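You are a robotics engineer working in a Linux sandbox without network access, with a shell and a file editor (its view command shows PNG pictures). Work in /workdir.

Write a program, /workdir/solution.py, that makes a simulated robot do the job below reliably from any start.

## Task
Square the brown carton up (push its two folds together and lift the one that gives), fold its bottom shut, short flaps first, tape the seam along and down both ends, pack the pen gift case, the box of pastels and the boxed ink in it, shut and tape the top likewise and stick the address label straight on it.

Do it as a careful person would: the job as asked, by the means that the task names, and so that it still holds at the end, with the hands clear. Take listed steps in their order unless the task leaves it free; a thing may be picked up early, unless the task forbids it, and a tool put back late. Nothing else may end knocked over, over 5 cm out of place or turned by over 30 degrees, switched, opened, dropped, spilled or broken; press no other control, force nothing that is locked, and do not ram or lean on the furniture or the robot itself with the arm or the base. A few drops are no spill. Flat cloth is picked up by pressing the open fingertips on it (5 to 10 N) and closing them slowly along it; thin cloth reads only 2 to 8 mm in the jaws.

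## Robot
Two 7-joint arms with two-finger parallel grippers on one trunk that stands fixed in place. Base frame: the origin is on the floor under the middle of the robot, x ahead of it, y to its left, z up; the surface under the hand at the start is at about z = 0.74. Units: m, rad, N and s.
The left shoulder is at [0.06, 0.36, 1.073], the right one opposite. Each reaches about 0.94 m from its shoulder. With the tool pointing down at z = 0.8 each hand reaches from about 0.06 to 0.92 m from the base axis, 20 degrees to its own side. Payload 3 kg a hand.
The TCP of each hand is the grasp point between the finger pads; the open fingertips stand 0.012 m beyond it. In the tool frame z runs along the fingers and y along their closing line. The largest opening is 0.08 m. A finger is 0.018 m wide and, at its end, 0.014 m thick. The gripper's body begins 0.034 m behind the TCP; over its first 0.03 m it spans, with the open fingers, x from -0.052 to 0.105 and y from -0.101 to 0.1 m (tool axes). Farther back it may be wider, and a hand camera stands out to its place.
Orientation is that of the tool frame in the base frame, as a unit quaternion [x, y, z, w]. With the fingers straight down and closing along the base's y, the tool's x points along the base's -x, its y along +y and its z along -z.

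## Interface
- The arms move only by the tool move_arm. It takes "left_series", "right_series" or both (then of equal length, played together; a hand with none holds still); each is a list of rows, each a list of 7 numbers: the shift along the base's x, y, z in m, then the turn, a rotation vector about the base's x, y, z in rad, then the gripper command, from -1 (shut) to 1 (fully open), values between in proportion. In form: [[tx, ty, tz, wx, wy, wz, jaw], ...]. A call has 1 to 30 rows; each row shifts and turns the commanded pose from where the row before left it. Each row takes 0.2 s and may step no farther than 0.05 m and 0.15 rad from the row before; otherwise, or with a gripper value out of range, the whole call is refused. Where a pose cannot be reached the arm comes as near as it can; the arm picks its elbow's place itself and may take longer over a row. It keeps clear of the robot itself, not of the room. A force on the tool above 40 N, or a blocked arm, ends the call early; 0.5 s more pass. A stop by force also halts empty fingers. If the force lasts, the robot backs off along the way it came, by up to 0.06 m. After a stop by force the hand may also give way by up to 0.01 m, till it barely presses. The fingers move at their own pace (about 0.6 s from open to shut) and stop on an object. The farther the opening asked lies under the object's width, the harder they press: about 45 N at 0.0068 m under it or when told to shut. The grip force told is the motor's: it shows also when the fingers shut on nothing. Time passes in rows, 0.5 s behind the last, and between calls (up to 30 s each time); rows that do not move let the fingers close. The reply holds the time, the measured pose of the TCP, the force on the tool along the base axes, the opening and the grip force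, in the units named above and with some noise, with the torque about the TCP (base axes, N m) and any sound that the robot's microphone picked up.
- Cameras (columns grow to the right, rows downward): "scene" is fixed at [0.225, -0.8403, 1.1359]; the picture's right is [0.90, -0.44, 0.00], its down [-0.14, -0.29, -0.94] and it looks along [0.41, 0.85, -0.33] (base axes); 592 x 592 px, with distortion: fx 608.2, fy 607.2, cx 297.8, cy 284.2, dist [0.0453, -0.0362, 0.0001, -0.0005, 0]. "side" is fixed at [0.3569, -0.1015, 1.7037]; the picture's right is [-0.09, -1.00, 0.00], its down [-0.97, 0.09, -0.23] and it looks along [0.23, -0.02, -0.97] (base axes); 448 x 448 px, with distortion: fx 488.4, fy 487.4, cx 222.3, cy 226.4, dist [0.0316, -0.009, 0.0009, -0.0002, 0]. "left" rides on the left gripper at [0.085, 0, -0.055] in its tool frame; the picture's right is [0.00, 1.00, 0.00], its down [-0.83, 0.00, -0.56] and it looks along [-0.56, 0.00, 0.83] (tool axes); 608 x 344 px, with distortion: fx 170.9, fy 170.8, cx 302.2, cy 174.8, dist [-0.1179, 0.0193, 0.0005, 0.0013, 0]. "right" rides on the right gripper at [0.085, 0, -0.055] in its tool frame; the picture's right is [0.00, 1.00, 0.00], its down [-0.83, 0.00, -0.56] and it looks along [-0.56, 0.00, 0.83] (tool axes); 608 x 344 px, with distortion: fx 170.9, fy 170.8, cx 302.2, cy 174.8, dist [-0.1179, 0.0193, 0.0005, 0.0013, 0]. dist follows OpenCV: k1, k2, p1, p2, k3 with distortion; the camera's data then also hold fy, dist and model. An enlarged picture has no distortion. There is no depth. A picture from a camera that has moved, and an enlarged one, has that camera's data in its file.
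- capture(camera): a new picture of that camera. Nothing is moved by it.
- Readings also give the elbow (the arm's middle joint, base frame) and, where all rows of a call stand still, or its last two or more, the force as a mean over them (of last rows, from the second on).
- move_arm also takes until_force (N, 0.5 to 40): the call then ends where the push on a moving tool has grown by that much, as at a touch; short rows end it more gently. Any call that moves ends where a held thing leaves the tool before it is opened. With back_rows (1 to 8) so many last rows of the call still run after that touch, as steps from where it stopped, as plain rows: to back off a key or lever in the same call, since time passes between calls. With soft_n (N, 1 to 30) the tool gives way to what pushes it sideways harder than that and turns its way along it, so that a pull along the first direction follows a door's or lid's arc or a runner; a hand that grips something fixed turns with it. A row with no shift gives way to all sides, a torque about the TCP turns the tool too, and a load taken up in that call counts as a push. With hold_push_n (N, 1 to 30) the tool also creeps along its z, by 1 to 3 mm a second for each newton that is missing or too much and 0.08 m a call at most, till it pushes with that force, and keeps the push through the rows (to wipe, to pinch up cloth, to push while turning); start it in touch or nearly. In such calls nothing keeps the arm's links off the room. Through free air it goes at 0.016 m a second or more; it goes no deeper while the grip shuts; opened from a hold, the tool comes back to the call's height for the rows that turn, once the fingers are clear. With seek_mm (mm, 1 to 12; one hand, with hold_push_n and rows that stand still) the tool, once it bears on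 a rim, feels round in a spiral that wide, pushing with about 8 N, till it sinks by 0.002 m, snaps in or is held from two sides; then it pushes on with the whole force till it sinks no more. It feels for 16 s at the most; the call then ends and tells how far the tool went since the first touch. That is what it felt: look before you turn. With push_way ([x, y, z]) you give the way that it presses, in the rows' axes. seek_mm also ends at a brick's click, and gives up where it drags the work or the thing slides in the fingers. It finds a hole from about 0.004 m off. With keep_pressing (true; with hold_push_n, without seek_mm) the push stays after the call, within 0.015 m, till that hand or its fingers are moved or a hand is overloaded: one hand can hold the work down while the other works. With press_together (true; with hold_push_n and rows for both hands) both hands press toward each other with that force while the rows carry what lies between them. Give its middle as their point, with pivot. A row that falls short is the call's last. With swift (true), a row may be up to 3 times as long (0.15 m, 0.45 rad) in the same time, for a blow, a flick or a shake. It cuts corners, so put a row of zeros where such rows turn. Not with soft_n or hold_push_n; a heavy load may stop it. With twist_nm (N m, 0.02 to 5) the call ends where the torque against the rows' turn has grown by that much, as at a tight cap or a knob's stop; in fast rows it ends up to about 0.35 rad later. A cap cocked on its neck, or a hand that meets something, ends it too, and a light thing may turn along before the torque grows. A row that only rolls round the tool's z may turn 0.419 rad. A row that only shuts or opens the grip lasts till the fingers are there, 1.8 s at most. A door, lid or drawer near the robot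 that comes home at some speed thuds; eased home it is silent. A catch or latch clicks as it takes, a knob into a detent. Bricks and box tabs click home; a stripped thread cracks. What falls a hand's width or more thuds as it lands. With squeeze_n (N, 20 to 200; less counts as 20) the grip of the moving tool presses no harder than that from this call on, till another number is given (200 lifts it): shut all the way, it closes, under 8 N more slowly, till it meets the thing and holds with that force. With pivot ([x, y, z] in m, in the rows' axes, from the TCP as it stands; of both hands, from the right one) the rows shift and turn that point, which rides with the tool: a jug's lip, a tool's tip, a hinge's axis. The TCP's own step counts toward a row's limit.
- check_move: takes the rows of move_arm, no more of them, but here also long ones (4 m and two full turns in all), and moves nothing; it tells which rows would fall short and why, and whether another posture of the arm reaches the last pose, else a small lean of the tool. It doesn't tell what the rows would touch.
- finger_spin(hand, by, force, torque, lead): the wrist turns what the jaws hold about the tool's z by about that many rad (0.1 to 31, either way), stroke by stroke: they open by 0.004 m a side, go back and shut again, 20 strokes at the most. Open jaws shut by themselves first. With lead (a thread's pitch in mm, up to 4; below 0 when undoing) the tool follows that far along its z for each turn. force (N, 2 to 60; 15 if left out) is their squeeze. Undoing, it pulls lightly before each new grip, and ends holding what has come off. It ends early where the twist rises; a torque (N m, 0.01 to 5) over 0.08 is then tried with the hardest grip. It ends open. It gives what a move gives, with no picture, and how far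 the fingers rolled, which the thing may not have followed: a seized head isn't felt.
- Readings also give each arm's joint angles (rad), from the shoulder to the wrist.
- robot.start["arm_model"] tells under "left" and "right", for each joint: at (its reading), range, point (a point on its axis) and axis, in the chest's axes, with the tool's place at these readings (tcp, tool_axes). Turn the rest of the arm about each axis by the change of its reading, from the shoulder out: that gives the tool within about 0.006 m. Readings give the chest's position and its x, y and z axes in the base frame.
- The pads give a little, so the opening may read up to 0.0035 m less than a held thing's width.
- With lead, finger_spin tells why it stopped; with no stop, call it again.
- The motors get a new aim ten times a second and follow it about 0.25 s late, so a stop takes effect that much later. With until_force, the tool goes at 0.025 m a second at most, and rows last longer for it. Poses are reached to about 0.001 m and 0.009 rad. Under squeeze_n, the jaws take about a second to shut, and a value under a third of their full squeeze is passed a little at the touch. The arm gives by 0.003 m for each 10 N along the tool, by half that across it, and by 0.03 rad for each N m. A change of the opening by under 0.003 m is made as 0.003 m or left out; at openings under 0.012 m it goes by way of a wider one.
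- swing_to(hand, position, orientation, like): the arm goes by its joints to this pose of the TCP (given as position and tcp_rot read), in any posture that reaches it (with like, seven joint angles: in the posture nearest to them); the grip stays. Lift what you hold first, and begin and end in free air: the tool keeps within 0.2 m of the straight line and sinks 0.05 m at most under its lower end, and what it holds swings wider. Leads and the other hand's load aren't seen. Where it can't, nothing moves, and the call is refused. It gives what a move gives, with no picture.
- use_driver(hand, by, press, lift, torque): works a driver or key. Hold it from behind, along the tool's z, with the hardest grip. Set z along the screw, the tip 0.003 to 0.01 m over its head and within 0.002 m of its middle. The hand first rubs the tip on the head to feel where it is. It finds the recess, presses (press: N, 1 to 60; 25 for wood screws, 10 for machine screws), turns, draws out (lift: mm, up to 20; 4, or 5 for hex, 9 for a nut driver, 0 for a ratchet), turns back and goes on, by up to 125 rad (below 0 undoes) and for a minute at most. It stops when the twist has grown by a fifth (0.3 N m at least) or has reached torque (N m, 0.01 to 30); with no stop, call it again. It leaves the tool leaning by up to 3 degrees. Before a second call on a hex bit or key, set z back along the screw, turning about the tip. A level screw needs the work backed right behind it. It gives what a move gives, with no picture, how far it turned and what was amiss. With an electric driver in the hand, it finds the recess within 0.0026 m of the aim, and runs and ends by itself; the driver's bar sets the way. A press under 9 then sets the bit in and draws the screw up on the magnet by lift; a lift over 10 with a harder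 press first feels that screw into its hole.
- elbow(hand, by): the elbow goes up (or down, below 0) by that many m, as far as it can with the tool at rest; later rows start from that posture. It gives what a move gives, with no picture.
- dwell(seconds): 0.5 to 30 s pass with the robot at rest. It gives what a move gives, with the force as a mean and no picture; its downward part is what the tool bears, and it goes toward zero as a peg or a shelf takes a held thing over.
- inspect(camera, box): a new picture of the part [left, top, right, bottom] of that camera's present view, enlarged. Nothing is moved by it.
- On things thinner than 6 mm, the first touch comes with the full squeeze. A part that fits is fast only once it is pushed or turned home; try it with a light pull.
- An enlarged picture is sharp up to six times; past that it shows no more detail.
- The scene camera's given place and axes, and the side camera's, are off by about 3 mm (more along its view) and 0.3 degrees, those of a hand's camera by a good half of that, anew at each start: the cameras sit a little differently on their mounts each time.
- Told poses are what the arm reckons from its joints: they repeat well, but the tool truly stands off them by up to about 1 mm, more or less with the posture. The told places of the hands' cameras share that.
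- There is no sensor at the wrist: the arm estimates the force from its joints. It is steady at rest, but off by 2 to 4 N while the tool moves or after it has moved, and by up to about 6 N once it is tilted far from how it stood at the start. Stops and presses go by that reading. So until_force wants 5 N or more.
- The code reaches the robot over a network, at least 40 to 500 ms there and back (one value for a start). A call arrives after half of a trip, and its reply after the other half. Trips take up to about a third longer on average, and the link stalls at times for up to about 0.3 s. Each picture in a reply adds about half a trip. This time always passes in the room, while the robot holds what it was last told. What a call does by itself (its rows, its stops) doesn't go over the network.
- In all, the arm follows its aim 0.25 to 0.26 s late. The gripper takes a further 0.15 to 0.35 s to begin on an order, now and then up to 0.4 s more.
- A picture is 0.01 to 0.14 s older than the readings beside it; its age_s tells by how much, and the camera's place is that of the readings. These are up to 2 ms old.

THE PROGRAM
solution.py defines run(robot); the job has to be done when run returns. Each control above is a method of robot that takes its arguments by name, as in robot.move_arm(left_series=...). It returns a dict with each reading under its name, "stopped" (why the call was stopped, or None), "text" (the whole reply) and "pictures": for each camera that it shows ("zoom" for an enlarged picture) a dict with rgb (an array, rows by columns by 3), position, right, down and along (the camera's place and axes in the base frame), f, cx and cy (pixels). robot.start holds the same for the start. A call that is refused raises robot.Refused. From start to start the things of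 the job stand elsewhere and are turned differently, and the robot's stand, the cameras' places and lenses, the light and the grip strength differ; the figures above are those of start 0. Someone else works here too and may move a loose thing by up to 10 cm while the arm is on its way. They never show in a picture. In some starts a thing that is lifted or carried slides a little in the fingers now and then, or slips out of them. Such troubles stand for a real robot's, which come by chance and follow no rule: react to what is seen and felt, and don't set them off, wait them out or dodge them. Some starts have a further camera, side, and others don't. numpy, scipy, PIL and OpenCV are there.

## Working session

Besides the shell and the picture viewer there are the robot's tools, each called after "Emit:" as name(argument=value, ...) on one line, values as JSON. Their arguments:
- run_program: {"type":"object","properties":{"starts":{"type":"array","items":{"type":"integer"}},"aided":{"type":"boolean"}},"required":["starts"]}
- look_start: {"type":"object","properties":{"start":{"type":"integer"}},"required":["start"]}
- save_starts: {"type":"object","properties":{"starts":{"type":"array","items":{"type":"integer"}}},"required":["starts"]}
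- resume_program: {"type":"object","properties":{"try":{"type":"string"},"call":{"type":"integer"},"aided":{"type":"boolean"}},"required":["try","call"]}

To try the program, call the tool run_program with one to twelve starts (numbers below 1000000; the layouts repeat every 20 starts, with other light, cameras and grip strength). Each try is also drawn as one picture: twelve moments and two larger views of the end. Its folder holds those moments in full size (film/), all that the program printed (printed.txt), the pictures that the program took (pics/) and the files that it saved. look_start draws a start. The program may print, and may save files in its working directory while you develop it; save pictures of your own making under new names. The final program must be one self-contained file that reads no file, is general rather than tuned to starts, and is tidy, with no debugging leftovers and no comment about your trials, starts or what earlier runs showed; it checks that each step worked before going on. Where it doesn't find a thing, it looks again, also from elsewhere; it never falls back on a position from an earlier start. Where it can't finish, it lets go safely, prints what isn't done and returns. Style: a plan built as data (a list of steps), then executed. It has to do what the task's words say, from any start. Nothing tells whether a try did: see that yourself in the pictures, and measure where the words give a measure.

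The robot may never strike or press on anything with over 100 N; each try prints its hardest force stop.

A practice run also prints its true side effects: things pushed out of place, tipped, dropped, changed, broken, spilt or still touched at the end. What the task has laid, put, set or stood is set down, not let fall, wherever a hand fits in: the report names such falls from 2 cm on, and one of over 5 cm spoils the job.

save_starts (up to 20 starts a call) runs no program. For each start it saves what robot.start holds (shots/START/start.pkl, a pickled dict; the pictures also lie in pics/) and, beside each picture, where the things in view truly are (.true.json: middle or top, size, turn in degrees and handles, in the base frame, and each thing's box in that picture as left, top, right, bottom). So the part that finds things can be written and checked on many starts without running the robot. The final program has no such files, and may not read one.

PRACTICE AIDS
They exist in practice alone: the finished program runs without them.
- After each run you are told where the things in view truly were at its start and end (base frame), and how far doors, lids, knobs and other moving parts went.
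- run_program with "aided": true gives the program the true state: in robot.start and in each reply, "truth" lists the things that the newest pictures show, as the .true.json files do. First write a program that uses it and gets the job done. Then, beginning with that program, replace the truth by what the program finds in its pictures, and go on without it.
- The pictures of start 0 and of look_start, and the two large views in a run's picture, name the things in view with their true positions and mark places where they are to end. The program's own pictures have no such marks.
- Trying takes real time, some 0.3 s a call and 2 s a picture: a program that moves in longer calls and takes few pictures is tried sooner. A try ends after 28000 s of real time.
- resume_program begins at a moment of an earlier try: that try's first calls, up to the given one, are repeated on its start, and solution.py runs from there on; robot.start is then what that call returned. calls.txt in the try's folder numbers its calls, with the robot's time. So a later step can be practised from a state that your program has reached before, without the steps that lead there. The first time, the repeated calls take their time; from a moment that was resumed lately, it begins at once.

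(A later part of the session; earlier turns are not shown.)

```bash
cd /workdir; cat src/b_vision.py; cat dev/mk.py; cat tmp/t1.py
```

```text
# ---------------------------------------------------------------- vision

# Colours are log(R/G), log(G/B) and log(brightness), less those of the table.
# Each thing has a test for its pixels and a direction in which it stands out at its outline.
Colour = namedtuple("Colour", "test contrast")
BROWN = Colour(lambda r, b, v: (r > 0.22) & (r < 0.58) & (b > 0.05) & (b < 0.6), vec(1, 0.5, 0))
ORANGE = Colour(lambda r, b, v: (r > 0.52) & (b > 0.42), vec(0.5, 0.5, 0))
GREEN = Colour(lambda r, b, v: (r < -0.17) & (b > -0.1) & (v < -0.15), vec(-0.5, 0.1, -0.3))
BLUE = Colour(lambda r, b, v: (b + r < -0.36) & (b < -0.22), vec(-0.4, -0.8, -0.1))
DARK = Colour(lambda r, b, v: (abs(r - 0.05) < 0.12) & (abs(b + 0.17) < 0.12) & (v < -0.3), vec(0.6, -0.8, -0.3))
WHITE = Colour(lambda r, b, v: (abs(r - 0.13) < 0.08) & (abs(b + 0.06) < 0.12) & (v > 0.1), vec(0, 0, 0.5))
TABLE_GREEN = Colour(lambda r, b, v: (0.4 * b - 0.6 * r > -0.05) & (abs(r) < 0.17), vec(-1.8, 1.2, 0))
GOODS_COLOUR = {"pen case": GREEN, "pastels": ORANGE, "ink": BLUE}


def sample(image, pixels):
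    """An image's values at these (column, row) places; 0 outside it."""
    flat = pixels.reshape(len(pixels), -1, 2).astype("f4")
    values = cv2.remap(image, flat, None, cv2.INTER_LINEAR)
    return values.reshape(pixels.shape[:-1] + image.shape[2:])


class View:
    """A picture with its lens distortion taken out, as colours relative to the table's."""
    F, SIZE = 200.0, (700, 460)

    def __init__(self, picture, table_colour=None, hidden=()):
        self.position = vec(*picture["position"])
        self.axes = np.array([picture["right"], picture["down"], picture["along"]], float)
        self.centre = vec(*self.SIZE) / 2
        lens = np.array([[picture["f"], 0, picture["cx"]], [0, picture.get("fy", picture["f"]), picture["cy"]], [0, 0, 1]])
        plain = np.array([[self.F, 0, self.centre[0]], [0, self.F, self.centre[1]], [0, 0, 1]])
        maps = cv2.initUndistortRectifyMap(lens, vec(*picture.get("dist", [0] * 5)), None, plain, self.SIZE, cv2.CV_32FC2)[0]
        rgb = cv2.GaussianBlur(np.asarray(picture["rgb"], "f4"), (0, 0), 0.6) + 2
        logs = np.log(cv2.remap(rgb, maps, None, cv2.INTER_LINEAR, borderMode=cv2.BORDER_REPLICATE))
        colours = np.dstack([logs[..., 0] - logs[..., 1], logs[..., 1] - logs[..., 2], logs.mean(2)])
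        self.valid = cv2.erode(cv2.remap(np.ones(rgb.shape[:2], "u1"), maps, None, cv2.INTER_NEAREST), np.ones((5, 5)))
        for ball in hidden:
            depth = (ball[:3] - self.position) @ self.axes[2]
            if depth > ball[3]:
                middle = self.project(ball[:3]).clip(-9999, 9999)
                cv2.circle(self.valid, middle.astype(int), int(1.25 * self.F * ball[3] / depth), 0, -1)
        self.table_colour = self.find_table_colour(colours) if table_colour is None else table_colour
        self.colours = (colours - self.table_colour).astype("f4")

    def find_table_colour(self, colours):
        r, b, v = colours[self.valid > 0].T
        green = np.where(v > np.percentile(v, 35), 0.4 * b - 0.6 * r, -1)
        chosen = (green > np.percentile(green, 85)) & (green < np.percentile(green, 97))
        return np.median([r[chosen], b[chosen], v[chosen]], axis=1)

    def project(self, points):
        seen = (points - self.position) @ self.axes.T
        return self.centre + self.F * seen[..., :2] / np.maximum(seen[..., 2:], 0.01)

    def mask(self, colour):
        smooth = cv2.GaussianBlur(self.colours, (0, 0), 0.8)
        return (colour.test(*np.moveaxis(smooth, 2, 0)) & (self.valid > 0)).astype("f4")

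    def silhouette(self, faces):
        image = np.zeros(self.valid.shape, "u1")
        for corners in self.project(faces):
            cv2.fillConvexPoly(image, np.round(16 * corners.clip(-9999, 9999)).astype("i4"), 1, shift=4)
        return image

    def outline_errors(self, faces_now, faces_nudged, colour, reach):
        """For points on the model's outline: how far the picture's edge lies outside it (pixels),
        how that changes with each nudge, how clear the edge is and how much outline the point stands for."""
        shares = np.linspace(0.06, 0.94, 10)[:, None]

        def along_edges(faces):
            corners = self.project(faces)[:, :, None]
            return (corners + shares * (np.roll(corners, -1, 1) - corners)).reshape(-1, len(shares), 2)

        points = along_edges(faces_now)
        run = points[:, -1] - points[:, 0]
        length = np.linalg.norm(run, axis=1) + 1e-9
        normal = np.repeat(run[:, ::-1] * (1, -1) / length[:, None], len(shares), 0)
        points, length = points.reshape(-1, 2), np.repeat(length, len(shares))
        sides = sample(self.silhouette(faces_now), points[:, None] + normal[:, None] * vec(-2, 2)[:, None]).astype(int)
        normal *= (sides[:, :1] - sides[:, 1:])
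        seen = sample(self.valid, points[:, None] + normal[:, None] * vec(-3, 3)[:, None]).min(1)
        keep = (sides[:, 0] != sides[:, 1]) & (seen > 0) & (length > 2)
        if keep.sum() < 8:
            return None
        points, normal = points[keep], normal[keep]
        offsets = np.arange(-reach - 1.5, reach + 1.6, 0.5)
        profile = sample((self.colours @ colour.contrast).astype("f4"), points[:, None] + normal[:, None] * offsets[:, None])
        drop, offsets = profile[:, :-4] - profile[:, 4:], offsets[2:-2]
        best = np.argmax((np.minimum(drop, 0.25) + 0.1 * drop) * np.exp(-0.4 * (offsets / reach) ** 2), 1)
        peak = np.maximum(drop, 1e-6) ** 2 * (abs(offsets - offsets[best, None]) < 1.6)
        slopes = [((along_edges(faces).reshape(-1, 2)[keep] - points) * normal).sum(1) for faces in faces_nudged]
        clearness = np.clip(drop[np.arange(len(best)), best] / 0.1, 0, 1) ** 2
        return peak @ offsets / peak.sum(1), np.stack(slopes, 1), clearness, np.minimum(length[keep], 120) / 60


Fit = namedtuple("Fit", "spot extra score")


def fit(views, model, colour, spot, extra=(), reaches=(12, 8, 5, 3, 2, 2)):
    """Move a model (its faces, as a function of some angles) till its outline lies on the pictures' edges.

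    The score is the share of the outline that found an edge.
    """
    values = vec(*spot, *extra)
    nudges = vec(0.001, 0.001, 0.5, *[1] * len(extra))
    start, score = values.copy(), 0.0

    def faces(numbers):
        return Spot(*numbers[:3]).world(model(*numbers[3:]))

    for reach in reaches:
        now, nudged = faces(values), [faces(values + nudge) for nudge in np.diag(nudges)]
        found = [view.outline_errors(now, nudged, colour, reach) for view in views]
        if not any(found):
            break
        error, slopes, clearness, share = (np.concatenate(part) for part in zip(*filter(None, found)))
        hold = np.diag([0.002] * 3 + [0.02] * len(extra))
        step = np.zeros(len(values))
        for scale in (reach, reach / 2, reach / 3):
            weight = clearness * share / (1 + ((error - slopes @ step) / scale) ** 2) ** 2
            step = np.linalg.solve(slopes.T * weight @ slopes + hold, slopes.T * weight @ error - hold @ ((values - start) / nudges))
        values += step * nudges
        score = np.average(clearness * (abs(error - slopes @ step) < 1.6), weights=share)
    return Fit(Spot(*values[:3]), values[3:], score)


class TopView:
    """The views laid onto a level plane, as a map of the space before the robot."""
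    CELL = 0.003
    XS, YS = np.arange(0.15, 1.1, CELL), np.arange(-0.95, 0.55, CELL)

    def __init__(self, views, height):
        grid = np.dstack([*np.meshgrid(self.XS, self.YS, indexing="ij"), np.full((len(self.XS), len(self.YS)), TABLE + height)])
        self.views, self.pixels = views, [view.project(grid) for view in views]
        slant = np.array([np.hypot(*np.moveaxis(grid - view.position, 2, 0)[:2]) for view in views])
        slant[np.array([sample(view.valid, pixels) for view, pixels in zip(views, self.pixels)]) == 0] = 9
        self.steepest = slant.argmin(0)

    def mask(self, colour, any_view=False):
        masks = np.array([sample(view.mask(colour), pixels) > 0.5 for view, pixels in zip(self.views, self.pixels)])
        return (masks.any(0) if any_view else np.take_along_axis(masks, self.steepest[None], 0)[0]).astype("u1")

    def patches(self, colour, close=3, thin=2, any_view=False):
        """The (x, y) points of each patch of a colour, the largest first."""
        mask = cv2.morphologyEx(self.mask(colour, any_view), cv2.MORPH_CLOSE, np.ones((close, close)))
        count, labels, stats, _ = cv2.connectedComponentsWithStats(cv2.morphologyEx(mask, cv2.MORPH_OPEN, np.ones((thin, thin))))
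        order = 1 + np.argsort(-stats[1:, cv2.CC_STAT_AREA])[:12]
        return [np.argwhere(labels == i) * self.CELL + (self.XS[0], self.YS[0]) for i in order]


def rectangle(points):
    """The smallest rectangle round the points: its spot (x along the longer side) and its sides."""
    middle, sides, yaw = cv2.minAreaRect(points.astype("f4"))
    return Spot(*middle, yaw if sides[0] >= sides[1] else yaw + 90), sorted(sides, reverse=True)
import glob
def source(): return ''.join(open(f).read() for f in sorted(glob.glob('/workdir/src/[a-z]_*.py')))
def load():
    import types,sys; m=types.ModuleType('S'); sys.modules['S']=m; src=source(); open('/workdir/tmp/S_all.py','w').write(src); exec(compile(src,'/workdir/tmp/S_all.py','exec'),m.__dict__); return m
import sys,pickle; sys.path.insert(0,'/workdir/dev')
import mk,numpy as np,cv2; S=mk.load(); from S import *
tiles=[]
for s in range(20):
    d=pickle.load(open(f'shots/{s}/start.pkl','rb')); vs=[View(d['pictures'][h]) for h in HANDS]
    t=TopView(vs,0); im=np.zeros(t.steepest.shape+(3,),'u1')
    for c,col in((TABLE_GREEN,(90,130,90)),(WHITE,(255,255,255)),(DARK,(90,60,110)),(BROWN,(150,100,40)),(ORANGE,(255,120,0)),(GREEN,(0,255,0)),(BLUE,(0,80,255))): im[t.mask(c)>0]=col
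    im=np.ascontiguousarray(im[::-1,::-1][:,50:]); im=cv2.resize(im,None,fx=0.75,fy=0.75,interpolation=cv2.INTER_AREA); cv2.putText(im,str(s),(3,15),0,0.6,(255,255,0),2); tiles.append(im)
cv2.imwrite('tmp/v.png',np.vstack([np.hstack(tiles[i:i+4]) for i in range(0,20,4)])[...,::-1])
```

```bash
cd /workdir; cat dev/lib.py; wc dev/st.py
```

```text
import numpy as np, json, time, cv2
from PIL import Image
from scipy.spatial.transform import Rotation as Rot
from ortho import project, ortho
np.set_printoptions(precision=4,suppress=True,linewidth=200)
rad=np.radians; deg=np.degrees
X,Y,Z=np.eye(3)
def rv(axis,a): return Rot.from_rotvec(np.asarray(axis,float)/np.linalg.norm(axis)*rad(a)).as_matrix()
DOWN=np.diag([-1.,1,-1])
def tool(z,x):
    z=np.asarray(z,float); z=z/np.linalg.norm(z); x=np.asarray(x,float); x=x-z*(x@z); x/=np.linalg.norm(x)
    return np.stack([x,np.cross(z,x),z],1)
def down(yaw): return rv(Z,yaw)@DOWN
def V(*a): return np.array(a,float)
def jaw(w): return float(np.clip(w/0.04-1,-1,1))
class Abort(Exception): pass
class Bot:
    def __init__(s,robot):
        s.r=robot; s.log=open('log.txt','w'); s.n=0; s.last=robot.start; s.truth={}
        s.note(robot.start)
        if 'left_position' not in robot.start: s.note(robot.dwell(seconds=0.5))
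        s.cmd={h:s.pose(h) for h in ('left','right')}
        s.w={h:(s.last[h+'_opening'] if s.last[h+'_grasp_force']<5 else 0.0) for h in ('left','right')}
    def p(s,*a): print(*a,file=s.log,flush=True)
    def note(s,r):
        if 'left_position' in r: s.last=r
        s.fresh=set()
        for t in r.get('truth') or []: s.truth[t['name'].replace('brown carton ','')]=t; s.fresh.add(t['name'].replace('brown carton ',''))
        return r
    def pose(s,h): return np.array(s.last[h+'_position']), Rot.from_quat(s.last[h+'_tcp_rot']).as_matrix()
    def force(s,h): return np.array(s.last[h+'_contact_force'])
    def go(s,left=None,right=None,v=0.03,w=0.12,tag='',sync=False,**kw):
        """left/right: list of (p,R,width); None keeps the value"""
        ways={h:(x if isinstance(x,list) else [x]) for h,x in (('left',left),('right',right)) if x is not None}
        for h in ways:
            if sync: s.cmd[h]=s.pose(h)
        cur={h:s.cmd[h]+(s.w[h],) for h in ways}; rows={h:[] for h in ways}; poses={h:[] for h in ways}
        for i in range(max(len(x) for x in ways.values())):
            seg={}; n=1
            for h,x in ways.items():
                g=x[min(i,len(x)-1)]; g=tuple(g)+(None,)*(3-len(g)); g=tuple(c if a is None else a for a,c in zip(g,cur[h]))
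                d=np.asarray(g[0])-cur[h][0]; a=Rot.from_matrix(g[1]@cur[h][1].T).as_rotvec()
                n=max(n,int(np.ceil(np.linalg.norm(d)/v-1e-6)),int(np.ceil(np.linalg.norm(a)/w-1e-6))); seg[h]=(d,a,g)
            for h,(d,a,g) in seg.items():
                for k in range(1,n+1):
                    rows[h].append([*map(float,d/n),*map(float,a/n),jaw(g[2])])
                    poses[h].append((cur[h][0]+d*k/n,Rot.from_rotvec(a*k/n).as_matrix()@cur[h][1],g[2]))
                cur[h]=(np.asarray(g[0],float),g[1],g[2])
        N=len(next(iter(rows.values())))
        for i in range(0,N,30):
            r=s.note(s.r.move_arm(**{h+'_series':x[i:i+30] for h,x in rows.items()},**kw))
            for h in ways:
                g=poses[h][min(i+29,N-1)]; s.cmd[h]=g[:2]; s.w[h]=g[2]
            if r['stopped'] or 'hold_push_n' in kw or 'soft_n' in kw:
                for h in ways: s.cmd[h]=s.pose(h)
            if r['stopped']: break
        s.show(tag,ways)
        if r['stopped'] and 'limit' in r['stopped']: raise Abort
        return r
    def show(s,tag,hands=('left','right')):
        r=s.last; o=f"[{r['time_s']:.0f}] {tag}"
        for h in hands:
            p,R=s.pose(h); e=p-s.cmd[h][0]; ea=deg(Rot.from_matrix(R@s.cmd[h][1].T).magnitude())
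            I=lambda a:','.join(str(int(round(x))) for x in a); o+=f" |{h[0].upper()} {I(p*1000)} e{I(e*1000)} {ea:.0f}d F{I(s.force(h))}"+(f" o{r[h+'_opening']*1000:.1f}/{r[h+'_grasp_force']:.0f}" if r[h+'_grasp_force']>4 else '')
        if r['stopped']: o+=' STOP '+str(r['stopped']).replace('the force on the tool','F').replace('stopped in ','')[:48]
        for k in r:
            if 'sound' in k or 'hear' in k: o+=f' {k}:{r[k]}'
        s.p(o)
    def grip(s,h,w,n=4,**kw):
        r=s.note(s.r.move_arm(**{h+'_series':[[0,0,0,0,0,0,jaw(w)]]*n},**kw)); s.w[h]=w; s.show('grip',[h]); return r
    def wait(s,t=0.5): s.note(s.r.dwell(seconds=t))
    def snap(s,name,cam='scene',at=None,size=0.5):
        if at is None:
            r=s.note(s.r.capture(camera=cam)); p=r['pictures'][cam]
        else:
            c=s.cam(cam); uv,z=project(c,at); h=size*c['f']/z/2; H,W=c['rgb'].shape[:2]; h=min(h,min(H,W)/2-1)
            u=np.clip(uv[0],h,W-h); v=np.clip(uv[1],h,H-h)
            r=s.note(s.r.inspect(camera=cam,box=[int(u-h),int(v-h),int(u+h),int(v+h)])); p=r['pictures']['zoom']
        s.n+=1; f=f's{s.n:02d}_{name}'; Image.fromarray(p['rgb']).save(f+'.png')
        json.dump({k:(v.tolist() if hasattr(v,'tolist') else v) for k,v in p.items() if k!='rgb'},open(f+'.json','w'))
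        return p
    def cam(s,cam):
        if not hasattr(s,'cams'): s.cams=dict(s.r.start.get('pictures') or {})
        if cam not in s.cams or cam in('left','right'): s.cams[cam]=s.note(s.r.capture(camera=cam))['pictures'][cam]
        return s.cams[cam]
    def carton(s,tag=''):
        T=s.truth; c=T.get('brown carton'); o=f'   carton {tag}: '
        if c: o+=f"{c['centre']} yaw {c['yaw']} tilt {c['tilt']}{'' if 'brown carton' in s.fresh else '(old)'} |"
        for n in sorted(T):
            if 'now' in T[n] and n in s.fresh and (abs(T[n]['now'])>1.5 or 'wall' in n) and n not in('back wall',): o+=' '+''.join(w[0] for w in n.split()).upper()+f"={T[n]['now']:.0f}"
        s.p(o)
def Gf(gx,gy): gx=np.array(gx,float); gy=np.array(gy,float); return np.stack([gx,gy,np.cross(gx,gy)],1)
ROLLER=V(0.234,-0.039,0)
def gun_true(b):
    g=b.truth['blue tape gun']; return V(*g['handles'][0]), g
  372  1319 25842 dev/st.py
```

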